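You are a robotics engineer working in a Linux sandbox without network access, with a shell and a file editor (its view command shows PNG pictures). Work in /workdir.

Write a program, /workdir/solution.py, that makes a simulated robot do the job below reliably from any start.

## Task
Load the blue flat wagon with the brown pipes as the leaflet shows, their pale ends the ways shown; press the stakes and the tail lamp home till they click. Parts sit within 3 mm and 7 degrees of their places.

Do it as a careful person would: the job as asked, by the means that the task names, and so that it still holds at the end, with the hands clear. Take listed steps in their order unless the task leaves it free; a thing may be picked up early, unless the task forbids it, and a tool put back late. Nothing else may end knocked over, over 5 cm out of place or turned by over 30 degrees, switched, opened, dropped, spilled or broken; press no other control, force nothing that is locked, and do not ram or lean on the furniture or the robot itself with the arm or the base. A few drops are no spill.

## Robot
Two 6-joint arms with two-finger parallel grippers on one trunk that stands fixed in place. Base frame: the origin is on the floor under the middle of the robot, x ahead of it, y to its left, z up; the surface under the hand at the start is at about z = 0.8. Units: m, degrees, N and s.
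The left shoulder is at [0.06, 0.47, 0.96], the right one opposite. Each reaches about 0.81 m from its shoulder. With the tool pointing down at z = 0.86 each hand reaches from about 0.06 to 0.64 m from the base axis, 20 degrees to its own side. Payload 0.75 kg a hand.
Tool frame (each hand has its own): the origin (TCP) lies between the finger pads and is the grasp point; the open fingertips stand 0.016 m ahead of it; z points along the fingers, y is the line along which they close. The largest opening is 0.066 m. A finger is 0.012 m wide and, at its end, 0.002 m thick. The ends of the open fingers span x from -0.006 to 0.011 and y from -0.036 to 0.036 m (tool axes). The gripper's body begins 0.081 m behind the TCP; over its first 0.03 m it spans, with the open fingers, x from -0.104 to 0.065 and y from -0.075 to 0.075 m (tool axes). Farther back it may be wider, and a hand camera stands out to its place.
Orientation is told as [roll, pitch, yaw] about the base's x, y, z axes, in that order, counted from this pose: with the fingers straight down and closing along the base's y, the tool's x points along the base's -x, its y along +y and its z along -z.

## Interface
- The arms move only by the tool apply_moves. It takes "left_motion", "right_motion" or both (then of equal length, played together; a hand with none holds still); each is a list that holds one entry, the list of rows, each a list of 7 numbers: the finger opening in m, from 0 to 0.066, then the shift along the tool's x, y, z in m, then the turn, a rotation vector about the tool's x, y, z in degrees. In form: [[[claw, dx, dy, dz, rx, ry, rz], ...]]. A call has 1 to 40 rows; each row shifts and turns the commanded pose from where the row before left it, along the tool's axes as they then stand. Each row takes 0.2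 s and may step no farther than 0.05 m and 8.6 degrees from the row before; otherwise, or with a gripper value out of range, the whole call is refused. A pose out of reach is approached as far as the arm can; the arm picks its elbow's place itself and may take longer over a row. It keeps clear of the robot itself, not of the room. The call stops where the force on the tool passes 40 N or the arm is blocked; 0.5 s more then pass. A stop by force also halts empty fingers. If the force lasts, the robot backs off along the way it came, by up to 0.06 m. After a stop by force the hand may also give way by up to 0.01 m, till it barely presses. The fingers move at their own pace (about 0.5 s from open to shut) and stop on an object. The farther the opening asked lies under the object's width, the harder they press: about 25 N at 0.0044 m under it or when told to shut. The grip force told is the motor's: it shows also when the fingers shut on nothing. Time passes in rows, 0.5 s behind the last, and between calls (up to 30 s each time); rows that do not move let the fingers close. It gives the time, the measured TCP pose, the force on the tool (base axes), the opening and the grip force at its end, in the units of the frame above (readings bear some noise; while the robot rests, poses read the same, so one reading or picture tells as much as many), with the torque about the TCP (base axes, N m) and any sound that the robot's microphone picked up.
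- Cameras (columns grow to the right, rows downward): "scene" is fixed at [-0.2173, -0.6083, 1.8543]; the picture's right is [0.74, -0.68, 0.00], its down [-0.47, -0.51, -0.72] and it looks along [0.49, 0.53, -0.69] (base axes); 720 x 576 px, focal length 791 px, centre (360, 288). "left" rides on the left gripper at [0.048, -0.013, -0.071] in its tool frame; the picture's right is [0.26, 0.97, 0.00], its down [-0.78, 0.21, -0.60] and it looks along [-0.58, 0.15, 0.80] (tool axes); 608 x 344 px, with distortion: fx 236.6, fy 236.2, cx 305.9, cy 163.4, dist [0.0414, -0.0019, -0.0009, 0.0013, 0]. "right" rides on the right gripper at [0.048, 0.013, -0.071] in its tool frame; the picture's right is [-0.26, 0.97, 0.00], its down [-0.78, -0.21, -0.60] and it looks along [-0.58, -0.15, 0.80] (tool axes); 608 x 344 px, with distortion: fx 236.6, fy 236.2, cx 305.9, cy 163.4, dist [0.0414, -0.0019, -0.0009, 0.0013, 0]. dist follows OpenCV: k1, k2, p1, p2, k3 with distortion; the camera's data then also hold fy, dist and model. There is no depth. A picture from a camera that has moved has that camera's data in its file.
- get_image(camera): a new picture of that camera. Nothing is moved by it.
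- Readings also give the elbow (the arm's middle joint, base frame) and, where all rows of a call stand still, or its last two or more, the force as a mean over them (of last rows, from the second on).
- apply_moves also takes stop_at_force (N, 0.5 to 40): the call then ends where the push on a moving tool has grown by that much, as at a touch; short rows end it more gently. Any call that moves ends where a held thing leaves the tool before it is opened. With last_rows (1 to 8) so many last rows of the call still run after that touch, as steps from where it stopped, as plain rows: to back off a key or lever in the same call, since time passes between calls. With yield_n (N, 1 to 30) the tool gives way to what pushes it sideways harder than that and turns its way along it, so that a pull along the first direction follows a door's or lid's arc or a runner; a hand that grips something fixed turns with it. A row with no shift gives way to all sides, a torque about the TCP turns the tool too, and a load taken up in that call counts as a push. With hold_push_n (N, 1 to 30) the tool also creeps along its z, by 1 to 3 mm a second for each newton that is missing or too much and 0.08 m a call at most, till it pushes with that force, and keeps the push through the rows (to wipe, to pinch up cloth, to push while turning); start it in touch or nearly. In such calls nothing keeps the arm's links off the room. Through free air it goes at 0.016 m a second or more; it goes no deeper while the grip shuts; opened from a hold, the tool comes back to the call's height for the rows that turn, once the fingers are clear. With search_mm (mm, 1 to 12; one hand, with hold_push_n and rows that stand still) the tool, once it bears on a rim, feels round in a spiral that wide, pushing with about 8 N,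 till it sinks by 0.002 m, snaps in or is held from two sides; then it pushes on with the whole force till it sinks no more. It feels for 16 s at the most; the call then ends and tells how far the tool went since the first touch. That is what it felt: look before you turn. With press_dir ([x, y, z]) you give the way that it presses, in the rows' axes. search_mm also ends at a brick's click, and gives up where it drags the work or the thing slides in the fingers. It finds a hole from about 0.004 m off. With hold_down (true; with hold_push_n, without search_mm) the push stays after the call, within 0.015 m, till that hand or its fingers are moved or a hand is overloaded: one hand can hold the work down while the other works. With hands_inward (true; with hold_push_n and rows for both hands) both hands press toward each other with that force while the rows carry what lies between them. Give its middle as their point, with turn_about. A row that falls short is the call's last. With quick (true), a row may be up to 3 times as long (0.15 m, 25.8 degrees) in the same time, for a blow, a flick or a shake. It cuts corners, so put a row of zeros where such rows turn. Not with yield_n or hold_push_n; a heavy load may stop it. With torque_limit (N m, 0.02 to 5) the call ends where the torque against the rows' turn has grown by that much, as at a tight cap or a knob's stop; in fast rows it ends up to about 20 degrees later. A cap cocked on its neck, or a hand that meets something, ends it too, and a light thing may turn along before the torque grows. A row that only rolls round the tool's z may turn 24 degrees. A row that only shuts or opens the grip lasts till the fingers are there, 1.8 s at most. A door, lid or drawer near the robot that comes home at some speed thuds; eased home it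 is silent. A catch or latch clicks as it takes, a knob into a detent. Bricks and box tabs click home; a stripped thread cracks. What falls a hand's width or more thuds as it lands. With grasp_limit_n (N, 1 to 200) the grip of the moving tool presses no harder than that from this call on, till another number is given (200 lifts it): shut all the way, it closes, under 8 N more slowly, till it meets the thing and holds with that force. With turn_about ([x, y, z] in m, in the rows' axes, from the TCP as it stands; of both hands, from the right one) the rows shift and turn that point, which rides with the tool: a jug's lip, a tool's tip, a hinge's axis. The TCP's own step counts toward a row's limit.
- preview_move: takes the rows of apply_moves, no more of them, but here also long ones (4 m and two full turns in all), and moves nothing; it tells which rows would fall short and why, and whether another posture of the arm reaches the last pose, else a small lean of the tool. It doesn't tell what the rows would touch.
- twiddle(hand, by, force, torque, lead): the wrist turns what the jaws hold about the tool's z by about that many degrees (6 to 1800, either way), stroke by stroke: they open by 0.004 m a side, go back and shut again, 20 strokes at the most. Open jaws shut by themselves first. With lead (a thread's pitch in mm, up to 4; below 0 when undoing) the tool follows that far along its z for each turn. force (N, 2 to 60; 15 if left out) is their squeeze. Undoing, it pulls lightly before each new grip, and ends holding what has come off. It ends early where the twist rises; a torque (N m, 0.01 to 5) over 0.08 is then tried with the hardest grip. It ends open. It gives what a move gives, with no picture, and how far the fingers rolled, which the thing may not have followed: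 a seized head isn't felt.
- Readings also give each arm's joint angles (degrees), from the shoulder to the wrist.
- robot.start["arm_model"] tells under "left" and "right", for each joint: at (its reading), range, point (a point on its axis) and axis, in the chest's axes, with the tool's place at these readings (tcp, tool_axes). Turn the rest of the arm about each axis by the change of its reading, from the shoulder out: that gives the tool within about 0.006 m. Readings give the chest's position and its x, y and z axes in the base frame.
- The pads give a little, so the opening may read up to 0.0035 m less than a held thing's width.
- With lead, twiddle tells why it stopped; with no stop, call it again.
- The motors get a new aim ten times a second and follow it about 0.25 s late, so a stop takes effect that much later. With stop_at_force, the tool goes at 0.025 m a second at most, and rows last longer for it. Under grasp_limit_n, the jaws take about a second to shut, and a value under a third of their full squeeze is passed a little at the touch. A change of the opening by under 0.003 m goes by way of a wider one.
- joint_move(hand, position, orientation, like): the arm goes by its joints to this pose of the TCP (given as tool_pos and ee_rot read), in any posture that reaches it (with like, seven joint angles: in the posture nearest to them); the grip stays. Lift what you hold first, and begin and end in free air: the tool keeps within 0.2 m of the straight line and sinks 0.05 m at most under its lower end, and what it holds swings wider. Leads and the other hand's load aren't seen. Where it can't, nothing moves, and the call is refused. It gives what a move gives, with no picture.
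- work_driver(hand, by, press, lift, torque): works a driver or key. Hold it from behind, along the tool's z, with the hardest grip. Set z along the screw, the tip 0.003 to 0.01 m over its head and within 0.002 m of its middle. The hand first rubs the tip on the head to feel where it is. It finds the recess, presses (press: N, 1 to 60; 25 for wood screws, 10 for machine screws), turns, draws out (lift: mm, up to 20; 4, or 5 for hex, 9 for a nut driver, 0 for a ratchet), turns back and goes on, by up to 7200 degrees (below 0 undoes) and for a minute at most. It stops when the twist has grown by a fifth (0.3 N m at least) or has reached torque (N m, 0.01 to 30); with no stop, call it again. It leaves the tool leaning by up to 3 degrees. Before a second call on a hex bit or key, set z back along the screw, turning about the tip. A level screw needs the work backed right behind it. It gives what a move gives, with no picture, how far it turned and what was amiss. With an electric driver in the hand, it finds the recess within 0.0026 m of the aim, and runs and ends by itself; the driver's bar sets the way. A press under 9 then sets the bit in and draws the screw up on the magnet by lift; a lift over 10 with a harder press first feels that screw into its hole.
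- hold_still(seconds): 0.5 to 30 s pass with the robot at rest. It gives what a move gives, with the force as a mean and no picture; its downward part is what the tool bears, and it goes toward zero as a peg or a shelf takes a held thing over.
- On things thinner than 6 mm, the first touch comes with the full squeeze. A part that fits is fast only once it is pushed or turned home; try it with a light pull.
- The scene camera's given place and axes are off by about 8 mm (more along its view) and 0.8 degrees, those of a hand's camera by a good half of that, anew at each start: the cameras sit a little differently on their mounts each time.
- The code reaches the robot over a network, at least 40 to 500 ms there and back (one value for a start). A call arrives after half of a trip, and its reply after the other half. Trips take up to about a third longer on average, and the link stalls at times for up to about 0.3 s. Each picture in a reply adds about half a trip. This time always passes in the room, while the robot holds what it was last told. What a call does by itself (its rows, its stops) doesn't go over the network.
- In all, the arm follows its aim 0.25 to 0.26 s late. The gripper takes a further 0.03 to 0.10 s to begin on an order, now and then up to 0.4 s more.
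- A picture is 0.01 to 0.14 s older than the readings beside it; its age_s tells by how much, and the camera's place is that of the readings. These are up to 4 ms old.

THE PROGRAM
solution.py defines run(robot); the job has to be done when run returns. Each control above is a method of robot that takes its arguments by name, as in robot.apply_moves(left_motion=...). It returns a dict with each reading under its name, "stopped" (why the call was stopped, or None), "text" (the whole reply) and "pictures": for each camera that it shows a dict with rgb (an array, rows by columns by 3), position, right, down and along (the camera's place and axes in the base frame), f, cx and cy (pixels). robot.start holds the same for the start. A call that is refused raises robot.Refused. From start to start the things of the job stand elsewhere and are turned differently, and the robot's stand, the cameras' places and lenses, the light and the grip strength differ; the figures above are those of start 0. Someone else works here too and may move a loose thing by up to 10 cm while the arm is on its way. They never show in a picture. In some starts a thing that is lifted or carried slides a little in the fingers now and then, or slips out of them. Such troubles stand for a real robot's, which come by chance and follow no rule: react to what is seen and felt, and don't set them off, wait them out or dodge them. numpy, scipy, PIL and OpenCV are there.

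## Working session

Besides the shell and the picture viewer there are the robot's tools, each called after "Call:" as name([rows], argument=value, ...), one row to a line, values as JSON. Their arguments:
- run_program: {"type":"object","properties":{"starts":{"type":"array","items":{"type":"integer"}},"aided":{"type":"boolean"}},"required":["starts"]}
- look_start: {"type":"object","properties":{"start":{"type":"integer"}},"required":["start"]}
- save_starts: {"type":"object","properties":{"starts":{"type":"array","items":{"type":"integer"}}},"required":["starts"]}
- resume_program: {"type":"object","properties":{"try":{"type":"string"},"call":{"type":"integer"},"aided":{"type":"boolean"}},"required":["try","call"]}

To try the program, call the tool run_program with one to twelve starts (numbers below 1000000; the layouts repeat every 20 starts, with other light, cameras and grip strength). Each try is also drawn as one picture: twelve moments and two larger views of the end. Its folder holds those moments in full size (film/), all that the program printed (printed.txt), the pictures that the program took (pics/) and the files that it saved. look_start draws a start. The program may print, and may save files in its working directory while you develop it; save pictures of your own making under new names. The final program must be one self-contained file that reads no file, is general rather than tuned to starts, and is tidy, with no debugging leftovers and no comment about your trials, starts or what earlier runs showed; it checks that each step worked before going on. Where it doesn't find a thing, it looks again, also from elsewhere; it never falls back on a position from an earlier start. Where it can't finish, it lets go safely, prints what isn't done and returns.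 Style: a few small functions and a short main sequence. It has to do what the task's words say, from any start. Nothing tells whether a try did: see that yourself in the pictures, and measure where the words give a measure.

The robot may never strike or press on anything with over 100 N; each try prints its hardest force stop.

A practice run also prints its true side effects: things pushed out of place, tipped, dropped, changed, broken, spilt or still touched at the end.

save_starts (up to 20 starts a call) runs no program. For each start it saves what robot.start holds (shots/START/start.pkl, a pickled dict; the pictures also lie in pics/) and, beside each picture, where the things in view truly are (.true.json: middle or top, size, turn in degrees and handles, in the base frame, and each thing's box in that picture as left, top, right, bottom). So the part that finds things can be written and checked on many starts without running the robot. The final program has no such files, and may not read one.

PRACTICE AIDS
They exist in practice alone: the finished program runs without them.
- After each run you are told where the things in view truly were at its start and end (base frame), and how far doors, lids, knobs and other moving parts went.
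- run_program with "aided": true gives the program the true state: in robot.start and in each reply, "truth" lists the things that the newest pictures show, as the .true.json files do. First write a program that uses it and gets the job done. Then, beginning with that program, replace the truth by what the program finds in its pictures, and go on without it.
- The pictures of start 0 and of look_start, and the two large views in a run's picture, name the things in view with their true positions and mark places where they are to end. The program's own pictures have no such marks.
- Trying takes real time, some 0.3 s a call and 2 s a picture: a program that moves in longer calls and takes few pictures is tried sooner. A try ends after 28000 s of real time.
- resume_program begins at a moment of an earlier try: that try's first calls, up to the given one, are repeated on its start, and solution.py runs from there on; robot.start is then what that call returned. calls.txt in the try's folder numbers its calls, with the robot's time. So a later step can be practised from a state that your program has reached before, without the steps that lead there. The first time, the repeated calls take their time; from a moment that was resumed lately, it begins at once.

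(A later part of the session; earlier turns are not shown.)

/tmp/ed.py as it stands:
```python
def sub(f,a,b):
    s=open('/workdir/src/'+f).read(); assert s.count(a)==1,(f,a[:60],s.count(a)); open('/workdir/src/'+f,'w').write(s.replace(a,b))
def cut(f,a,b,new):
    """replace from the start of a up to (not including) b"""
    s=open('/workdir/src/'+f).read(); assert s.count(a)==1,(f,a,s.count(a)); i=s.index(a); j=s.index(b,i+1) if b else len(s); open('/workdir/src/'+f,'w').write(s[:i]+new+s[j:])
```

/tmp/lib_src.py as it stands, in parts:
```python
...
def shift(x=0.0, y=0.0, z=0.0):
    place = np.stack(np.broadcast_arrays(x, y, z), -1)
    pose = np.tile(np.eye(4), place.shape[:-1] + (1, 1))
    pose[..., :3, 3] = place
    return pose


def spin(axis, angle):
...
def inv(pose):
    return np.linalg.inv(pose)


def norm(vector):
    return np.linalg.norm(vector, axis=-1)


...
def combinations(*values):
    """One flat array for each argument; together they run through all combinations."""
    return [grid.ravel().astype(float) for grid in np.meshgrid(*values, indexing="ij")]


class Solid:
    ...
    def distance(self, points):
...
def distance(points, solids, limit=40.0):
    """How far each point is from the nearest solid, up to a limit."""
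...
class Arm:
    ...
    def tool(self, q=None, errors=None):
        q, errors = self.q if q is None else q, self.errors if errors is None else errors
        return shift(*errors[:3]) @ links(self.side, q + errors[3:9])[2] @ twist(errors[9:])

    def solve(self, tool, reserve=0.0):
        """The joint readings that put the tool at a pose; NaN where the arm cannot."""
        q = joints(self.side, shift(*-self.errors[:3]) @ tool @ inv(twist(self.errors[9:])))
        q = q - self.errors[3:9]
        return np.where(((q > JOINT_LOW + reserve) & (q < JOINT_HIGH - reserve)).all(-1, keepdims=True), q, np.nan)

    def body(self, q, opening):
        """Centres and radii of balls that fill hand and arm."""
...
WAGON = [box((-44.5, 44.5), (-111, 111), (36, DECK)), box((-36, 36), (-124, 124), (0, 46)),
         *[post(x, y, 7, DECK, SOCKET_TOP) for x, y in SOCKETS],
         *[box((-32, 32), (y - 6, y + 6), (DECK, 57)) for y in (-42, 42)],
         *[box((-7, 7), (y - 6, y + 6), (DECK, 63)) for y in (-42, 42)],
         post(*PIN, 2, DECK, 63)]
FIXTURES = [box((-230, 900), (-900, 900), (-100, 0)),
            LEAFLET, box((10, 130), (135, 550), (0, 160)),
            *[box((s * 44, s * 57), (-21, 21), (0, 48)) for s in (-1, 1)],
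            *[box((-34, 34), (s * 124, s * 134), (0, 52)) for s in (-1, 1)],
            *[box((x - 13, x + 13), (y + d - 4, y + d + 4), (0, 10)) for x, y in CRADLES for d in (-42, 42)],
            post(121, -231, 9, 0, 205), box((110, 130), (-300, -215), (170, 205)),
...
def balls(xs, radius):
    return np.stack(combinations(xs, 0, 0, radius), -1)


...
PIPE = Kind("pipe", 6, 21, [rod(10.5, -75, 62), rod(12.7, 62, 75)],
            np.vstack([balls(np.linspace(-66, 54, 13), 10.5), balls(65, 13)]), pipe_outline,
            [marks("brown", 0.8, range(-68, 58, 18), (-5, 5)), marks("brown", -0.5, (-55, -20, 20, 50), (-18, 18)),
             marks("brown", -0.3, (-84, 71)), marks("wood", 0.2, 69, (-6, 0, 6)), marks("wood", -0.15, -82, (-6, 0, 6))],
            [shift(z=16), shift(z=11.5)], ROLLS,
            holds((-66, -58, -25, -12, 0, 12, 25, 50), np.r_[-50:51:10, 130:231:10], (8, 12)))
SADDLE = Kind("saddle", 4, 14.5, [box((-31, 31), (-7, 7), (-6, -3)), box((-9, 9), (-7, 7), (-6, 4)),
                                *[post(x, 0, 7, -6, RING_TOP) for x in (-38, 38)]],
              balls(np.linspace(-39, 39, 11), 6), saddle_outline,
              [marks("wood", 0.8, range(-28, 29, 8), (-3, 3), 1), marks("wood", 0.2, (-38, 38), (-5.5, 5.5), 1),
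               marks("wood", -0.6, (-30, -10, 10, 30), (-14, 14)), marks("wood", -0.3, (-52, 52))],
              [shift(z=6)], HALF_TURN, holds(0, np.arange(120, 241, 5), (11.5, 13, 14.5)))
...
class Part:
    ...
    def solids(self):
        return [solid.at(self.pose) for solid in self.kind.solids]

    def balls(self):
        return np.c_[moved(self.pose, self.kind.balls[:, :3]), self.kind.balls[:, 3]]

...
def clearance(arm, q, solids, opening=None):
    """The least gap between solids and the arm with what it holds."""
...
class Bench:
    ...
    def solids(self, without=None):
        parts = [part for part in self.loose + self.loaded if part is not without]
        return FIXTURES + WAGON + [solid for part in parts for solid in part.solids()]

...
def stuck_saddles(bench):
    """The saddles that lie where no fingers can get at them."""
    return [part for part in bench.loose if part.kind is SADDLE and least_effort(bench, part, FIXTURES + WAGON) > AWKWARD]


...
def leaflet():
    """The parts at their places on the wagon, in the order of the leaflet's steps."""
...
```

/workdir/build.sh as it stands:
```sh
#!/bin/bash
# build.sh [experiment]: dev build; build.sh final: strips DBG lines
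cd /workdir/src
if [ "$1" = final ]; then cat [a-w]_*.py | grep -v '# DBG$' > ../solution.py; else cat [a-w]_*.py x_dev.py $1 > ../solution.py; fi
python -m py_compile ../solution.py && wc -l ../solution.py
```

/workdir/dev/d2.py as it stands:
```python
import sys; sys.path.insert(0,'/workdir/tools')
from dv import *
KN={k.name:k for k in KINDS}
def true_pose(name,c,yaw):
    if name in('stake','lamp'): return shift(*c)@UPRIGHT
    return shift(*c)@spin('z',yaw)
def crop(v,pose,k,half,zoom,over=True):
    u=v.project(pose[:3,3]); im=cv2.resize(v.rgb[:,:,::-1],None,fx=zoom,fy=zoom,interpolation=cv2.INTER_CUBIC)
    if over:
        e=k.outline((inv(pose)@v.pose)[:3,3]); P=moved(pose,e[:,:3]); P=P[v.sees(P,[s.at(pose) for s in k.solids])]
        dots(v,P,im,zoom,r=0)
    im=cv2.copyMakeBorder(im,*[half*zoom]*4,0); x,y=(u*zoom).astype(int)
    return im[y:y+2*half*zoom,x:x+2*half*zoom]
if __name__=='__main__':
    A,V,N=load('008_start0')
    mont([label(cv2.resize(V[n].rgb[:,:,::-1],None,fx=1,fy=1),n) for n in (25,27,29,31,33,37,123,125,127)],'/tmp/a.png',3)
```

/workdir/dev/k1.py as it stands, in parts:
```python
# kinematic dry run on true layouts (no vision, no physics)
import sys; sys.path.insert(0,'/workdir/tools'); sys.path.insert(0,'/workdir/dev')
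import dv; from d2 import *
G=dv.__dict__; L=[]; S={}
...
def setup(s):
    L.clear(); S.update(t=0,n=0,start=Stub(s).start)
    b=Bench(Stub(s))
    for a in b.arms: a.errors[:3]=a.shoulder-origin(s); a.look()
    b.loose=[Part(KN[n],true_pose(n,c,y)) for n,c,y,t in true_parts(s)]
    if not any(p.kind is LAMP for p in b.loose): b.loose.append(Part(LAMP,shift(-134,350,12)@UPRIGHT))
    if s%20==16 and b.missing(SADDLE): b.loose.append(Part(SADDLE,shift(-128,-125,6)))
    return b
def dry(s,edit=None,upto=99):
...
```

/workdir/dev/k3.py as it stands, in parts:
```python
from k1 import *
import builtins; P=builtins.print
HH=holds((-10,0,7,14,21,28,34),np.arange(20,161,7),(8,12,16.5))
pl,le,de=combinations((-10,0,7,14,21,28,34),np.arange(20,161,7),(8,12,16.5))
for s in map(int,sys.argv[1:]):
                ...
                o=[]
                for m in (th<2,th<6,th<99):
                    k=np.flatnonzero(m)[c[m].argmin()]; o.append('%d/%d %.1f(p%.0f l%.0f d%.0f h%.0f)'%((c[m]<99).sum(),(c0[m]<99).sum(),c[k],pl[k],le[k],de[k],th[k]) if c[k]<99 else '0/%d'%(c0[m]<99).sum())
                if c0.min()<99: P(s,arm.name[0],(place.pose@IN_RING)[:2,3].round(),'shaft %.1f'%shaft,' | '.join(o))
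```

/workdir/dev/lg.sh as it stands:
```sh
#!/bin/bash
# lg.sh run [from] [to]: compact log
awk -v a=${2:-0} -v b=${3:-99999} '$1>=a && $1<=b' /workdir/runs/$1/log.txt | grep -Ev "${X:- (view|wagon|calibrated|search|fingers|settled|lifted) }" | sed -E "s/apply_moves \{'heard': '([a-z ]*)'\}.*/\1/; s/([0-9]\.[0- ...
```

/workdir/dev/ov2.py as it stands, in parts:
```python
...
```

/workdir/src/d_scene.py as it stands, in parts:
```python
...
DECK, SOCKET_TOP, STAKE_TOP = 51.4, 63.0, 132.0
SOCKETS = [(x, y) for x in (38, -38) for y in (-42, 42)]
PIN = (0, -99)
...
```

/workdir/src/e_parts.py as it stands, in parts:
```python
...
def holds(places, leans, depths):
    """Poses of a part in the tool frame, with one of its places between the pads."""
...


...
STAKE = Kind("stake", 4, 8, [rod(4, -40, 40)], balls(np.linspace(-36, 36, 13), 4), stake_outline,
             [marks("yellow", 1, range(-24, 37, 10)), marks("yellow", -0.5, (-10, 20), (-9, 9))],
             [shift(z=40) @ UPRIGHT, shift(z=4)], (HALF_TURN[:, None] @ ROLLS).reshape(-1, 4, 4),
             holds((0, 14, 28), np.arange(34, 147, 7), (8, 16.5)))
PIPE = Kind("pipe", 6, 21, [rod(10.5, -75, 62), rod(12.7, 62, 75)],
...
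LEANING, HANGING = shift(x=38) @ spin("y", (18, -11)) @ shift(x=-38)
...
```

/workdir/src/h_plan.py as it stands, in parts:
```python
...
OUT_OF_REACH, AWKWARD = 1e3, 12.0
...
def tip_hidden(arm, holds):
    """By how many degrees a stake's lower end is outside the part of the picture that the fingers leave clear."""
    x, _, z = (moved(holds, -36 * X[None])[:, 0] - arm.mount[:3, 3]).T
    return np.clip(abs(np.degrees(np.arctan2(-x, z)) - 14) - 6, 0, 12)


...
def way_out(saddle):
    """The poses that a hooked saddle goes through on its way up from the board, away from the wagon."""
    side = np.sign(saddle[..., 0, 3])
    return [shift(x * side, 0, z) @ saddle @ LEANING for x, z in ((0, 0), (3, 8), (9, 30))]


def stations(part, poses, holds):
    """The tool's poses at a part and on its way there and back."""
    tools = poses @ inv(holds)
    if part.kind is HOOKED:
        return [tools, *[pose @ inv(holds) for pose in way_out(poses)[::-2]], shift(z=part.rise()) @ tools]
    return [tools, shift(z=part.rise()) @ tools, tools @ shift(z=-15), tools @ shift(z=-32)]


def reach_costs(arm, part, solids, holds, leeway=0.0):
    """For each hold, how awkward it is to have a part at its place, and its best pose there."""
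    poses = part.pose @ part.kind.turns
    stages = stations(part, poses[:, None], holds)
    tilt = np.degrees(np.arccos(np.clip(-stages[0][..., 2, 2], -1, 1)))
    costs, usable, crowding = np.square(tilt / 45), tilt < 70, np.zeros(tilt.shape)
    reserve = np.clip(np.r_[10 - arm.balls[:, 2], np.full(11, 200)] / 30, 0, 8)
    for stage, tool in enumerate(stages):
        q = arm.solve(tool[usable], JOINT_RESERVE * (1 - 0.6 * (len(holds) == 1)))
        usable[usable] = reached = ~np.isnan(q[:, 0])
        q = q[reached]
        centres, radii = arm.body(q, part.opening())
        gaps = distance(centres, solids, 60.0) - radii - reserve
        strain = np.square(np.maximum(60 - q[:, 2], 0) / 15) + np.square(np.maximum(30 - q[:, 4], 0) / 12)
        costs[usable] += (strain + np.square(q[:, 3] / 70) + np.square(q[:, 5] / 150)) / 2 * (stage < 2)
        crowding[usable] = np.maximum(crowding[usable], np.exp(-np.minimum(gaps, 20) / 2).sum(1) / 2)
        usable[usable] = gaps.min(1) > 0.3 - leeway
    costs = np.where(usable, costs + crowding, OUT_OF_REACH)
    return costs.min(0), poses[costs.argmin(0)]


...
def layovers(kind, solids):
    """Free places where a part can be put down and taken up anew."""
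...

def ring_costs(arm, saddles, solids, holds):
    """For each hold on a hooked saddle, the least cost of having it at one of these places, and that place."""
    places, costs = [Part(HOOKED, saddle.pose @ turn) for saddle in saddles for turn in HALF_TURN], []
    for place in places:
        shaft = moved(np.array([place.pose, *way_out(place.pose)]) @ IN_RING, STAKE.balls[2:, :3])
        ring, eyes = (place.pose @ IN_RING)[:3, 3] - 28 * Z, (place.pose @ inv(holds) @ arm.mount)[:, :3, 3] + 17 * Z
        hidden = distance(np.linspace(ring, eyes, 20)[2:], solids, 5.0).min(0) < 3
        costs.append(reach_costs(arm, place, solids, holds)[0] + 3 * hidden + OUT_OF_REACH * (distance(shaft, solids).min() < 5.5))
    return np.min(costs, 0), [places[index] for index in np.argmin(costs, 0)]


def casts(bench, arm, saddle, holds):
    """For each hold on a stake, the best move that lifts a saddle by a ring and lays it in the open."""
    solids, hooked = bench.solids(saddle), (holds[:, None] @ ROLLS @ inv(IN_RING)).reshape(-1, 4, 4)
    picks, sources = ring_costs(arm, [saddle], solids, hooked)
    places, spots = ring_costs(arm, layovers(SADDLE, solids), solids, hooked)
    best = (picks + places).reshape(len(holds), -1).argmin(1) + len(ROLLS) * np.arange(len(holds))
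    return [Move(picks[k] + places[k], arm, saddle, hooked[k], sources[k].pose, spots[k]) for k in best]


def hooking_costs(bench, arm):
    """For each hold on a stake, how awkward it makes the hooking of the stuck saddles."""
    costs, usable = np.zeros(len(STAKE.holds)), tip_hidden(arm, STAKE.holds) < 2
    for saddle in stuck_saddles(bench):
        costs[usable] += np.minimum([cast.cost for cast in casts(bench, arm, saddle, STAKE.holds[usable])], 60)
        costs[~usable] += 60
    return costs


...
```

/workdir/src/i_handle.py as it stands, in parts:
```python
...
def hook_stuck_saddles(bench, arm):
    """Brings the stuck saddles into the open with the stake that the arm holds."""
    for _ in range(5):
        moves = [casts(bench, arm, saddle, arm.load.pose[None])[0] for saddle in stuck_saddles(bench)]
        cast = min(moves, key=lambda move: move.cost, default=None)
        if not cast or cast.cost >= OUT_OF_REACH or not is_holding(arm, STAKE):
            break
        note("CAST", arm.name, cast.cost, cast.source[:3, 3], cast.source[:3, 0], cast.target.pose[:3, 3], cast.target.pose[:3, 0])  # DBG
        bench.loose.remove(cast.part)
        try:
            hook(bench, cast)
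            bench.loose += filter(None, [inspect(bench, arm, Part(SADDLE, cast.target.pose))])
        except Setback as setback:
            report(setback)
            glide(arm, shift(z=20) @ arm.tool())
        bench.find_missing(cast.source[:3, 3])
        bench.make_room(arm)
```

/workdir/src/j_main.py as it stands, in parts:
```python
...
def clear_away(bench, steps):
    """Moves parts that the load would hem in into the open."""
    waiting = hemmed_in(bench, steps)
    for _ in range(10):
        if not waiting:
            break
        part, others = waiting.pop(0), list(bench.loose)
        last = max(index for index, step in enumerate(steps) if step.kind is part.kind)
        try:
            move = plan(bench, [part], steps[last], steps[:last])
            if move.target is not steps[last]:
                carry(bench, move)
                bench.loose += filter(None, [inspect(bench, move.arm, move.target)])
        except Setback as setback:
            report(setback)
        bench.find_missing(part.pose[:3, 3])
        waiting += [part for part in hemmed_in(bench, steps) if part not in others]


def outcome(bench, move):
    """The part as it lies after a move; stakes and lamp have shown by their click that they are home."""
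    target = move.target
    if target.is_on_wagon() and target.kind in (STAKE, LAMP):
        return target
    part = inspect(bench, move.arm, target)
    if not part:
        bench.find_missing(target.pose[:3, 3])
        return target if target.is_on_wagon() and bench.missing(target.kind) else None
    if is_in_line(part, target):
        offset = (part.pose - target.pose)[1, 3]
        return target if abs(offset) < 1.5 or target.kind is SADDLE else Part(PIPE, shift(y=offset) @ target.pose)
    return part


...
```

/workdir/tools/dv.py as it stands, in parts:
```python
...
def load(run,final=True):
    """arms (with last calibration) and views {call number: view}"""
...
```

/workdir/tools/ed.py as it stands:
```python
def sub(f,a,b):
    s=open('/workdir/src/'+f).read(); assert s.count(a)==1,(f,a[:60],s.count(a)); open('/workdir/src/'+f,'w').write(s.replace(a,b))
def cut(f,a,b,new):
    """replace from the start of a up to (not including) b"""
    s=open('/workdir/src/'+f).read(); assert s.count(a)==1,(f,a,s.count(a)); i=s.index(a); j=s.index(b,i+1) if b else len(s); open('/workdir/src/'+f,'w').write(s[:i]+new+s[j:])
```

```bash
cd /workdir; python - <<'E'
import sys; sys.path.insert(0,'/workdir/tools')
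from ed import *
sub('e_parts.py','holds((0, 14, 28), np.arange(34, 147, 7), (8, 16.5))','holds((0, 12, 24, 33), np.arange(34, 147, 7), (8, 16.5))')
sub('h_plan.py','np.arctan2(-x, z)) - 14) - 6, 0, 12)','np.arctan2(-x, z)) - 13) - 7, 0, 12)')
sub('h_plan.py','''    side = np.sign(saddle[..., 0, 3])
    return [shift(x * side, 0, z) @ saddle @ LEANING for x, z in ((0, 0), (3, 8), (9, 30))]
''','''    side = np.sign(saddle[..., 0, 3])
    drawn = shift(x=side * 16 * np.maximum(-side * saddle[..., 0, 0], 0)) @ saddle
    return [drawn, *[shift(x * side, 0, z) @ drawn @ LEANING for x, z in ((0, 0), (3, 8), (9, 30))]]
''')
sub('h_plan.py','way_out(poses)[::-2]','way_out(poses)[1::2]')
sub('h_plan.py','tip_hidden(arm, STAKE.holds) < 2','tip_hidden(arm, STAKE.holds) < 3')
sub('h_plan.py','distance(shaft, solids).min() < 5.5','distance(shaft, solids).min() < 5')
E
cd dev; sed -i 's/th<2,th<6,th<99/th<1,th<3/; s/(-10,0,7,14,21,28,34)/(0,12,24,33)/g; s/(8,12,16.5)/(8,16.5)/g; s/if c0.min()<99/if c.min()<99/' k3.py; python k3.py 0 8 12 6 14 1 7
```

```text
0 l [58. 51.] shaft 13.7 0/49 | 0/61
0 l [ 94. -17.] shaft 16.0 1/10 2.0(p0 l132 d16 h0) | 2/12 2.0(p0 l132 d16 h0)
0 r [ 94. -17.] shaft 16.0 0/2 | 0/3
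0 l [ 51. -46.] shaft 6.2 4/28 0.9(p33 l111 d16 h0) | 7/34 0.5(p33 l118 d16 h1)
0 l [  53. -122.] shaft 14.1 0/5 | 0/5
0 r [ 51. -46.] shaft 6.2 0/6 | 0/7
0 r [  53. -122.] shaft 14.1 10/23 0.7(p24 l118 d16 h0) | 13/28 0.7(p24 l118 d16 h0)
8 l [-50.  28.] shaft -3.5 16/58 0.1(p33 l97 d16 h0) | 22/71 0.1(p33 l97 d16 h0)
8 l [-76. 100.] shaft 16.0 56/56 0.1(p33 l90 d16 h0) | 69/69 0.1(p33 l90 d16 h0)
8 l [106. -38.] shaft 16.0 0/8 | 1/10 2.3(p12 l139 d16 h2)
8 l [66. 28.] shaft 11.5 2/44 1.3(p24 l118 d16 h0) | 6/56 1.3(p24 l118 d16 h0)
12 l [ 53. -80.] shaft 8.6 2/20 1.4(p24 l118 d16 h0) | 6/26 1.3(p33 l118 d16 h1)
12 r [ 53. -80.] shaft 8.6 0/14 | 2/18 1.3(p24 l125 d16 h2)
6 l [ 51. -47.] shaft 6.2 1/28 0.9(p33 l111 d16 h0) | 3/34 0.9(p33 l111 d16 h0)
6 r [ 51. -47.] shaft 6.2 0/6 | 0/8
6 r [  95. -109.] shaft 16.0 2/14 1.5(p0 l132 d16 h0) | 3/17 1.5(p0 l132 d16 h0)
14 l [ 55. -59.] shaft 9.3 25/52 0.2(p33 l104 d16 h0) | 33/65 0.2(p33 l104 d16 h0)
14 l [  91. -127.] shaft 14.2 1/10 1.9(p0 l132 d16 h0) | 2/12 1.9(p0 l132 d16 h0)
14 r [ 55. -59.] shaft 9.3 0/6 | 0/8
14 r [  91. -127.] shaft 14.2 1/17 1.7(p0 l132 d16 h0) | 2/21 1.7(p0 l132 d16 h0)
1 l [ 69. -79.] shaft 16.0 2/11 1.3(p12 l132 d16 h0) | 3/13 1.3(p12 l132 d16 h0)
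1 l [103. -11.] shaft 16.0 13/20 0.8(p0 l125 d16 h0) | 18/26 0.8(p0 l125 d16 h0)
1 r [ 69. -79.] shaft 16.0 4/15 2.4(p12 l125 d16 h0) | 5/19 2.3(p24 l125 d16 h1)
7 l [91. 32.] shaft 16.0 5/35 1.6(p0 l125 d16 h0) | 6/44 1.6(p0 l125 d16 h0)
7 l [ 79. -44.] shaft 13.3 1/11 1.2(p12 l132 d16 h0) | 1/13 1.2(p12 l132 d16 h0)
7 r [ 79. -44.] shaft 13.3 0/8 | 0/10
```

```bash
cd /workdir; python - <<'E'
import sys; sys.path.insert(0,'/workdir/tools')
from ed import *
sub('h_plan.py','JOINT_RESERVE * (1 - 0.6 * (len(holds) == 1))','JOINT_RESERVE * (0.4 if leeway else 1)')
sub('h_plan.py','def ring_costs(arm, saddles, solids, holds):','def ring_costs(arm, saddles, solids, holds, leeway):')
sub('h_plan.py','''        costs.append(reach_costs(arm, place, solids, holds)[0] + 3 * hidden + OUT_OF_REACH * (distance(shaft, solids).min() < 5))
''','''        is_blocked = distance(shaft, solids).min() < 5 - leeway
        costs.append(reach_costs(arm, place, solids, holds, leeway)[0] + 3 * hidden + OUT_OF_REACH * is_blocked)
''')
sub('h_plan.py','def casts(bench, arm, saddle, holds):','def casts(bench, arm, saddle, holds, leeway=0.0):')
sub('h_plan.py','[saddle], solids, hooked)','[saddle], solids, hooked, leeway)')
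sub('h_plan.py','layovers(SADDLE, solids), solids, hooked)','layovers(SADDLE, solids), solids, hooked, leeway)')
sub('i_handle.py','arm.load.pose[None])[0] for saddle','arm.load.pose[None], 2.0)[0] for saddle')
E
cd dev; (UPTO=4 python k1.py 0 1 6 7 8 > /tmp/o1 2>&1 & UPTO=2 python k1.py 9 10 12 14 19 > /tmp/o2 2>&1; wait); cat /tmp/o1 /tmp/o2
```

```text
0 57s sim183 n18 //|st l 68 s33|CAST l 5 (51,-46)>(-156,20)|(seen 0.00)|(seen 0.00)|st l 60 s-0|st l 60 s-0|st l 60 s0
1 26s sim181 n18 //|st l 3 s0|CAST l 2 (103,-11)>(-142,-120)|st l 0 s-0|st l 0 s-0|st l 0 s0
6 25s sim194 n18 //|st l 9 s33|CAST l 6 (51,-47)>(-156,500)|(seen 0.29)|st l 0 s-0|st l 0 s-0|st l 0 s0
7 18s sim179 n18 //|st l 6 s12|CAST l 3 (91,32)>(-142,-120)|(seen 0.28)|(seen 0.27)|st l 0 s-0|st l 0 s-0|st l 0 s0
8 23s sim232 n22 //|st l 9 s24|CAST l 2 (-76,100)>(-142,-64)|(seen 0.27)|(seen 0.24)|CAST l 6 (66,28)>(-156,500)|(seen 0.05)|(seen 0.10)|st l 0 s-0|st l 0 s0|st l 0 s0
9 23s sim124 n12 //|st l 3 s33|CAST l 1 (-55,-45)>(-170,500)|st l 0 s0
10 20s sim121 n12 //|st l 3 s0|CAST l 2 (87,32)>(-156,-22)|st l 0 s0
12 20s sim125 n12 //|st l 8 s33|CAST l 6 (53,-80)>(-156,62)|st l 0 s-0
14 20s sim120 n12 //|st l 3 s41|CAST l 1 (55,-59)>(-128,-78)|st l 0 s0
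19 22s sim127 n12 //|st l 1 s12|CAST l 1 (66,-32)>(-156,420)|st l 0 s0
```

```bash
cd /workdir/dev; cat > /tmp/f.py <<'E'
import sys; sys.path.insert(0,'/workdir/dev')
from k1 import *
import builtins; P=builtins.print
for s in (0,8):
  b=setup(s); st=stuck_saddles(b)
  for sad in st:
    o=[]
    for k in (None,0,1,2,3):
        b.loaded=[] if k is None else [leaflet()[k]]
        H=STAKE.holds[tip_hidden(b.left,STAKE.holds)<3]
        o.append(' '.join('%s%.0f/%d'%(a.name[0],min(c),(np.array(c)<99).sum()) for a in b.arms for c in [[m.cost for m in casts(b,a,sad,H)]]))
    P(s,sad.pose[:2,3].round(),' | '.join(o))
E
python /tmp/f.py
```

```text
0 [76. 17.] l7/2 r1000/0 | l1000/0 r1000/0 | l1000/0 r1000/0 | l7/2 r1000/0 | l7/1 r1000/0
0 [ 52. -84.] l5/7 r3/13 | l6/6 r3/13 | l5/4 r3/13 | l5/5 r3/13 | l5/5 r3/13
8 [-63.  64.] l0/67 r1001/0 | l0/67 r1001/0 | l0/67 r1001/0 | l0/67 r1001/0 | l0/55 r1001/0
8 [86. -5.] l4/7 r1001/0 | l5/1 r1001/0 | l1000/0 r1001/0 | l4/7 r1001/0 | l4/1 r1001/0
```

```bash
cd /workdir; python - <<'E'
import sys; sys.path.insert(0,'/workdir/tools')
from ed import *
sub('d_scene.py','SOCKETS = [(x, y) for x in (38, -38) for y in (-42, 42)]','SOCKETS = [(-38, -42), (38, -42), (38, 42), (-38, 42)]')
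sub('h_plan.py','''        costs.append(reach_costs(arm, place, solids, holds, leeway)[0] + 3 * hidden + OUT_OF_REACH * is_blocked)
''','''        costs.append(reach_costs(arm, place, solids, holds, leeway)[0] + 3 * hidden + 3 * (ring[1] > 200) + OUT_OF_REACH * is_blocked)
''')
E
cd dev; (python k1.py 0 1 2 3 4 5 6 7 8 9 > /tmp/o1 2>&1 & python k1.py 10 11 12 13 14 15 16 17 18 19 > /tmp/o2 2>&1; wait); cat /tmp/o1 /tmp/o2 | sed -E 's/ s-?[0-9]+//g; s/\(seen 0?/(/g'
```

```text
0 68s sim721 n67 //|st l 67|CAST l 5 (51,-46)>(-156,20)|R|(.00)|(.00)|st l 11|CAST l 7 (94,-17)>(-128,-8)|(.21)|st l 0|st l 0|pi l 8|pi l 4|sa l 4|sa l 3|pi r 6|pi r 6|sa l 5|sa l 3|pi r 6|slack0.4|R|pi r 5|la~ l 5|la r 1
1 52s sim656 n63 //|st l 3|CAST l 2 (103,-11)>(-142,-120)|st l 1|st l 0|st l 0|pi l 8|pi l 4|sa l 4|sa l 3|pi r 6|pi r 6|sa l 4|sa l 4|pi r 6|slack0.4|R|pi r 5|la~ l 5|la r 1
2 52s sim595 n61 //|st l 0|st l 1|st l 1|st l 0|pi l 5|pi l 3|sa l 4|sa l 3|pi l 8|pi l 7|sa l 4|sa l 3|pi~ r 6|R|pi l 1|pi~ r 8|R|pi l 1|la l 10
3 67s sim601 n59 sa~ l 9|//|st l 0|st l 1|st l 0|st l 0|pi l 4|pi l 3|sa l 4|sa l 3|pi r 5|pi r 4|sa l 4|sa l 3|pi r 4|slack0.6|R|pi r 3|R|la l 7
4 51s sim607 n59 //|st l 0|st l 1|st l 0|st l 0|pi l 8|pi l 4|sa l 4|sa l 3|pi r 6|pi r 6|sa l 4|sa l 4|pi r 6|slack0.4|R|pi r 5|la~ l 5|la r 1
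5 58s sim555 n57 //|st l 0|st l 1|st l 0|st l 0|pi l 4|pi l 3|sa l 4|sa l 3|pi r 5|pi r 4|sa l 4|sa l 3|pi r 4|slack0.6|R|pi r 3|R|la r 6
6 54s sim655 n63 //|st l 7|CAST l 5 (51,-47)>(-128,-8)|st l 1|st l 0|st l 0|pi l 8|pi l 4|sa l 4|sa l 6|pi r 6|pi r 6|sa l 4|sa l 3|pi r 6|slack0.4|R|pi r 5|la~ l 5|la r 1
7 47s sim621 n61 //|st l 6|CAST l 3 (91,32)>(-142,-120)|(.28)|(.27)|st l 1|st l 0|st l 0|pi l 8|pi l 4|sa l 4|sa l 3|pi r 6|pi r 6|sa l 4|sa l 3|pi r 7|slack0.3|pi r 5|la r 7
8 50s sim657 n67 //|st l 9|CAST l 2 (-76,100)>(-142,-64)|(.27)|(.24)|CAST l 6 (66,28)>(-156,34)|(.05)|(.10)|st l 1|st l 0|st l 0|pi l 2|pi l 2|sa l 3|sa l 3|pi l 4|pi l 4|sa l 4|sa l 3|pi l 7|pi~ r 8|R|pi l 1|la l 4
9 57s sim581 n61 //|st l 2|CAST l 0 (-55,-45)>(-170,62)|st l 1|st l 0|st l 0|pi l 4|pi l 3|sa l 3|sa l 3|pi r 5|pi r 4|sa l 4|sa l 3|pi r 4|slack0.6|R|pi r 3|R|la r 3
10 58s sim591 n61 //|st l 3|CAST l 2 (87,32)>(-156,-22)|st l 1|st l 0|st l 0|pi l 4|pi l 3|sa l 3|sa l 3|pi r 5|pi r 4|sa l 4|sa l 3|pi r 4|slack0.6|R|pi r 3|R|la r 2
11 64s sim747 n69 //|st l 1|st l 4|st l 3|st l 0|pi~ l 13|pi l 6|pi l 7|sa l 8|sa l 5|pi~ r 11|R|pi l 6|pi~ r 9|R|pi l 5|sa l 8|sa l 5|pi~ r 9|R|pi l 3|pi~ r 9|R|pi l 2|la~ l 7|la r 4
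12 55s sim657 n63 //|st l 8|CAST l 6 (53,-80)>(-156,62)|st l 1|st l 0|st l 0|pi l 8|pi l 4|sa l 4|sa l 3|pi r 6|pi r 6|sa l 4|sa l 3|pi r 6|slack0.4|R|pi r 5|la~ l 5|la r 1
13 71s sim685 n65 sa~ l 10|pi~ l 1001|!!no pipe can be brought to its place|//|st l 1|st l 2|st l 2|st l 0|pi~ l 11|pi l 4|pi l 5|sa l 6|sa l 4|pi r 8|pi r 7|sa l 6|sa l 4|pi l 9|pi~ r 15|R|pi l 2|la~ l 5|la r 2
14 59s sim590 n61 //|st l 3|CAST l 2 (55,-59)>(-142,-120)|st l 0|st l 0|st l 0|pi l 1|pi l 2|sa l 3|sa l 3|pi l 3|pi l 3|sa l 3|sa l 3|pi l 4|pi r 6|slack0.5|R|la l 4
15 50s sim596 n61 //|st l 0|st l 1|st l 1|st l 0|pi l 5|pi l 3|sa l 4|sa l 3|pi l 8|pi l 7|sa l 4|sa l 3|pi~ r 6|R|pi l 1|pi~ r 8|R|pi l 1|la l 10
16 61s sim584 n59 sa~ l 9|//|st l 0|st l 1|st l 0|st l 0|pi l 4|pi l 3|sa l 3|sa l 3|pi r 5|pi r 4|sa l 4|sa l 3|pi r 4|slack0.6|R|pi r 3|R|la l 7
17 47s sim590 n59 sa~ l 9|//|st l 0|st l 1|st l 0|st l 0|slack0.3|pi l 3|pi l 3|sa l 3|sa l 3|pi l 5|pi l 5|sa l 3|sa l 3|pi l 8|pi r 7|slack0.4|R|la l 5
18 50s sim634 n61 sa~ l 9|//|st l 0|st l 1|st l 0|st l 0|pi l 8|pi l 4|sa l 4|sa l 3|pi r 6|pi r 6|sa l 4|sa l 3|pi r 6|slack0.4|R|pi r 5|la~ l 5|la r 1
19 50s sim574 n61 //|st l 1|CAST l 1 (66,-32)>(-142,-120)|st l 0|st l 0|st l 0|pi l 1|pi l 2|sa l 3|sa l 3|pi l 4|pi l 3|sa l 3|sa l 3|pi l 4|pi r 6|slack0.5|R|la l 4
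```

```bash
cd /workdir/dev; cat > /tmp/f.py <<'E'
import sys; sys.path.insert(0,'/workdir/dev')
from k1 import *
import builtins,traceback; P=builtins.print
rt=G['route']
def route(arm,goal,solids,margin):
    n=len(L); t=time.time(); legs=rt(arm,goal,solids,margin)
    if len(L)>n:
        path=np.vstack(legs); g=clearance(arm,path,solids)
        P([f.name for f in traceback.extract_stack()[-5:-2]],L[-1],'%.0fs'%(time.time()-t),len(legs),arm.q.round(),goal.round(),arm.tool()[:3,3].round(),arm.tool(goal)[:3,3].round()); P(g[::max(len(g)//25,1)].round())
        for q in (arm.q,goal):
            c,r=arm.body(q,arm.width); d=np.array([s.distance(c)-r for s in solids]); i,j=np.unravel_index(d.argmin(),d.shape); P(' ',d.min().round(1),solids[i].pose[:3,3].round(),j,len(r))
    return legs
G['route']=route
for s in (5,): dry(s)
E
python /tmp/f.py
```

```text
['carry', 'put', 'hover'] slack0.6 5s 4 [24. 39. 80. 47. 53. 88.] [ 52.  43.  53.  14.  40. 126.] [  73. -234.   44.] [ 17.  -8. 154.]
[11.  8.  9.  9. 11. 13. 14. 22. 26. 28. 28. 28. 28. 28. 28. 28. 28. 19. 16. 28. 28. 28. 28. 28. 28. 21. 14.]
  9.7 [ 120. -258.  188.] 90 104
  29.8 [-38. -42.  92.] 48 104
5 39s sim555 n57 //|st l 0 s0|st l 1 s-0|st l 0 s0|st l 0 s0|pi l 4 s-1|pi l 3 s-66|sa l 4 s-2|sa l 3 s0|pi r 5 s-66|pi r 4 s-0|sa l 4 s-2|sa l 3 s-1|pi r 4 s0|slack0.6|R|pi r 3 s12|R|la r 6 s4
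```

```bash
cd /workdir/dev; cat > /tmp/f.py <<'E'
import sys; sys.path.insert(0,'/workdir/dev')
from k1 import *
import builtins; P=builtins.print
b=setup(13); p=[p for p in b.loose if p.kind is PIPE and p.pose[1,3]>-100][0]; P(p.pose.round(2))
p2=[q for q in b.loose if q.kind is PIPE and q.pose[0,3]>80 and q is not p][0]; P(p2.pose[:3,[0,3]].T.round(2))
pl,le,de=combinations(np.arange(-72,73,6),np.r_[-70:71:5,110:251:5],(8,12,15))
H=holds(np.arange(-72,73,6),np.r_[-70:71:5,110:251:5],(8,12,15))
for arm in b.arms:
  for name,sol in (('none',[]),('board',FIXTURES[:1]),('wagon',FIXTURES[:1]+WAGON),('all',b.solids(p))):
    for lw in (0,2):
        c,poses=reach_costs(arm,p,sol,H,lw); k=c.argmin(); t=poses[k]@inv(H[k])
        P(arm.name,name,lw,(c<99).sum(),*((c[k].round(1),pl[k],le[k],de[k],t[:3,2].round(2),t[:3,1].round(2),arm.solve(t).round()) if c[k]<99 else ()))
E
python /tmp/f.py; cd ..; W=140 dev/lg.sh 013_start33 462 484
```

```text
[[  0.28  -0.96   0.    93.  ]
 [  0.96   0.28   0.   -52.  ]
 [  0.     0.     1.    11.  ]
 [  0.     0.     0.     1.  ]]
[[   0.82   -0.57    0.  ]
 [  87.   -249.     11.  ]]
left none 0 1686 1.2 72.0 10.0 15.0 [ 0.51 -0.33 -0.8 ] [ 0.78 -0.22  0.59] [ 31.  54.  53.   2.  35. -80.]
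left none 2 1878 1.2 72.0 10.0 15.0 [ 0.51 -0.33 -0.8 ] [ 0.78 -0.22  0.59] [ 31.  54.  53.   2.  35. -80.]
left board 0 96 3.3 72.0 10.0 15.0 [ 0.51 -0.33 -0.8 ] [ 0.78 -0.22  0.59] [ 31.  54.  53.   2.  35. -80.]
left board 2 460 3.3 72.0 10.0 15.0 [ 0.51 -0.33 -0.8 ] [ 0.78 -0.22  0.59] [ 31.  54.  53.   2.  35. -80.]
left wagon 0 0
left wagon 2 0
left all 0 0
left all 2 0
right none 0 437 1.4 -72.0 210.0 15.0 [ 0.63  0.34 -0.7 ] [-0.78  0.22 -0.59] [ 42.  56.  54. -21.  27. -27.]
right none 2 543 1.4 -72.0 210.0 15.0 [ 0.63  0.34 -0.7 ] [-0.78  0.22 -0.59] [ 42.  56.  54. -21.  27. -27.]
right board 0 71 2.3 -72.0 215.0 15.0 [ 0.48  0.46 -0.75] [-0.88  0.25 -0.41] [ 38.  57.  50.   8.  32. -49.]
right board 2 188 2.3 -72.0 215.0 15.0 [ 0.48  0.46 -0.75] [-0.88  0.25 -0.41] [ 38.  57.  50.   8.  32. -49.]
right wagon 0 4 3.3 -72.0 230.0 15.0 [ 0.34  0.7  -0.63] [-0.94  0.27 -0.21] [ 32.  58.  53.  50.  33. -82.]
right wagon 2 13 3.3 -72.0 230.0 15.0 [ 0.34  0.7  -0.63] [-0.94  0.27 -0.21] [ 32.  58.  53.  50.  33. -82.]
right all 0 0
right all 2 0
468 local [.24 -.73 -.75 -.36 -.3 0] 117.93 .55
468 inspect pipe [.35 -1.11 .24] [-.31 0 .21] .51 1
468 plan pipe right 12.96 False [-76.1 1.86 -4.42] [91.56 -52.93 13.67] [-170 -8 11.5] [.34 .94 -0]
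472 before pipe [1.01 .94 .06] .76 .47
480 gripped 0 [-.04 1.79 3.81] [3.4 3.1 -2]
```

```bash
cd /workdir/dev; cat > /tmp/g.py <<'E'
import sys; sys.path.insert(0,'/workdir/dev')
from k1 import *
import builtins; P=builtins.print
b=setup(13); p=[p for p in b.loose if p.kind is PIPE and p.pose[1,3]>-100][0]
p.pose=p.pose@spin('y',-0.9); p.pose[2,3]=11.5
sol=b.solids(p)
arm=b.right
for place in (-68,-72,-75):
  for yw in (0,):
    ro,le,de,fl=combinations(np.arange(-50,51,2),np.arange(-70,71,2),(12,14,15.5),(0,180))
    H=shift(3.6,0,de)@spin('z',fl)@spin('y',le)@spin('z',yw)@shift(x=-place)
    T=p.pose@spin('x',180+ro)@inv(H)
    q=arm.solve(T,1); q2=arm.solve(shift(z=15)@T,0); ok=~np.isnan(q[:,0])&~np.isnan(q2[:,0]); i=np.flatnonzero(ok)
    c,r=arm.body(q[ok],26); D=np.array([(s.distance(c)-r) for s in sol if norm(s.pose[:2,3]-(60,-180))<230 or s is sol[0]]); SS=[s for s in sol if norm(s.pose[:2,3]-(60,-180))<230 or s is sol[0]]
    res=np.clip(np.r_[10 - arm.balls[:, 2], np.full(11, 200)] / 30, 0, 8)
    g=(D-res).min((0,2))
    for k in np.argsort(-g)[:3]:
        d=D[:,k].min(1); o=np.argsort(d)[:4]
        P(place,'ro%.0f le%.0f de%.1f fl%.0f gap %.1f'%(ro[i[k]],le[i[k]],de[i[k]],fl[i[k]],g[k]),q[i[k]].round(),[(SS[j].pose[:3,3].round().astype(int).tolist(),round(d[j],1),int(D[j,k].argmin())) for j in o].__repr__().replace('np.float64',''))
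E
python /tmp/g.py
```

```text
-68 ro-8 le-36 de15.5 fl0 gap -3.6 [ 33.  66.  31.  23.  51. 128.] [([0, -129, 26], (-2.4), 50), ([0, 0, 23], (-2.0), 52), ([121, -231, 102], (2.7), 77), ([335, 0, -50], (5.1), 0)]
-68 ro-8 le-38 de15.5 fl180 gap -3.6 [ 33.  66.  32.  25.  50. -54.] [([0, -129, 26], (-2.4), 51), ([0, 0, 23], (-1.7), 49), ([121, -231, 102], (2.5), 78), ([0, 0, 44], (3.6), 37)]
-68 ro-6 le-38 de12.0 fl0 gap -3.8 [ 33.  67.  30.  27.  52. 126.] [([0, -129, 26], (-1.7), 58), ([0, 0, 23], (-0.8), 52), ([121, -231, 102], (-0.4), 77), ([123, -189, 33], (0.0), 77)]
-72 ro-8 le-34 de15.5 fl0 gap -3.1 [ 34.  66.  30.  21.  54. 130.] [([0, -129, 26], (-1.8), 50), ([0, 0, 23], (-1.4), 52), ([121, -231, 102], (2.3), 77), ([335, 0, -50], (5.2), 0)]
-72 ro-8 le-36 de15.5 fl180 gap -3.4 [ 34.  66.  30.  23.  52. -52.] [([0, -129, 26], (-2.2), 51), ([0, 0, 23], (-1.2), 49), ([121, -231, 102], (2.1), 78), ([335, 0, -50], (5.1), 5)]
-72 ro-8 le-38 de15.5 fl180 gap -3.7 [ 33.  64.  35.  26.  49. -55.] [([0, -129, 26], (-2.1), 55), ([0, 0, 23], (-0.8), 49), ([121, -231, 102], (0.4), 78), ([335, 0, -50], (5.0), 5)]
-75 ro-8 le-34 de15.5 fl180 gap -3.2 [ 34.  67.  27.  20.  55. -49.] [([0, -129, 26], (-2.0), 49), ([0, 0, 23], (-0.4), 49), ([121, -231, 102], (2.3), 78), ([335, 0, -50], (5.2), 5)]
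-75 ro-8 le-36 de15.5 fl180 gap -3.6 [ 33.  65.  33.  23.  51. -53.] [([0, -129, 26], (-2.3), 49), ([0, 0, 23], (0.3), 49), ([121, -231, 102], (0.6), 78), ([335, 0, -50], (5.0), 5)]
-75 ro-8 le-34 de15.5 fl0 gap -3.6 [ 33.  65.  32.  21.  53. 129.] [([0, -129, 26], (-2.3), 52), ([0, 0, 23], (0.3), 52), ([121, -231, 102], (0.8), 77), ([335, 0, -50], (5.1), 0)]
```

```bash
cd /workdir; python dev/ov2.py 2 2 150 013s33:472 013s33:489; ls runs/013_start33/film
```

```text
00_0s.png
01_33s.png
02_71s.png
03_108s.png
04_191s.png
05_243s.png
06_343s.png
07_425s.png
08_589s.png
09_735s.png
10_961s.png
11_1064s.png
```

View /tmp/a.png

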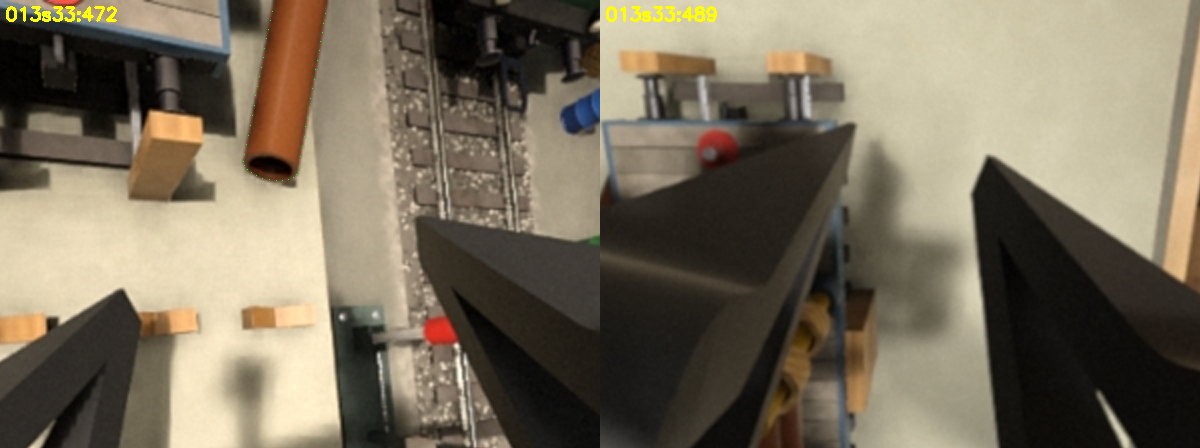

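```bash
cd /workdir; python - <<'E'
import sys; sys.path.insert(0,'/workdir/tools')
from ed import *
sub('j_main.py','def outcome(bench, move):','def outcome(bench, move, tolerance):')
sub('j_main.py','abs(offset) < 1.5 or','abs(offset) < tolerance or')
sub('j_main.py','''    for _ in range(10):
        if not any(''','''    for attempt in range(10):
        if not any(''')
sub('j_main.py','outcome(bench, move)\n','outcome(bench, move, min(1.4 + 0.2 * attempt, 2.6))\n')
E
./build.sh; python -m pyflakes solution.py 2>/dev/null | head; cp -r src old/src_018
```

```text
1725 ../solution.py
```

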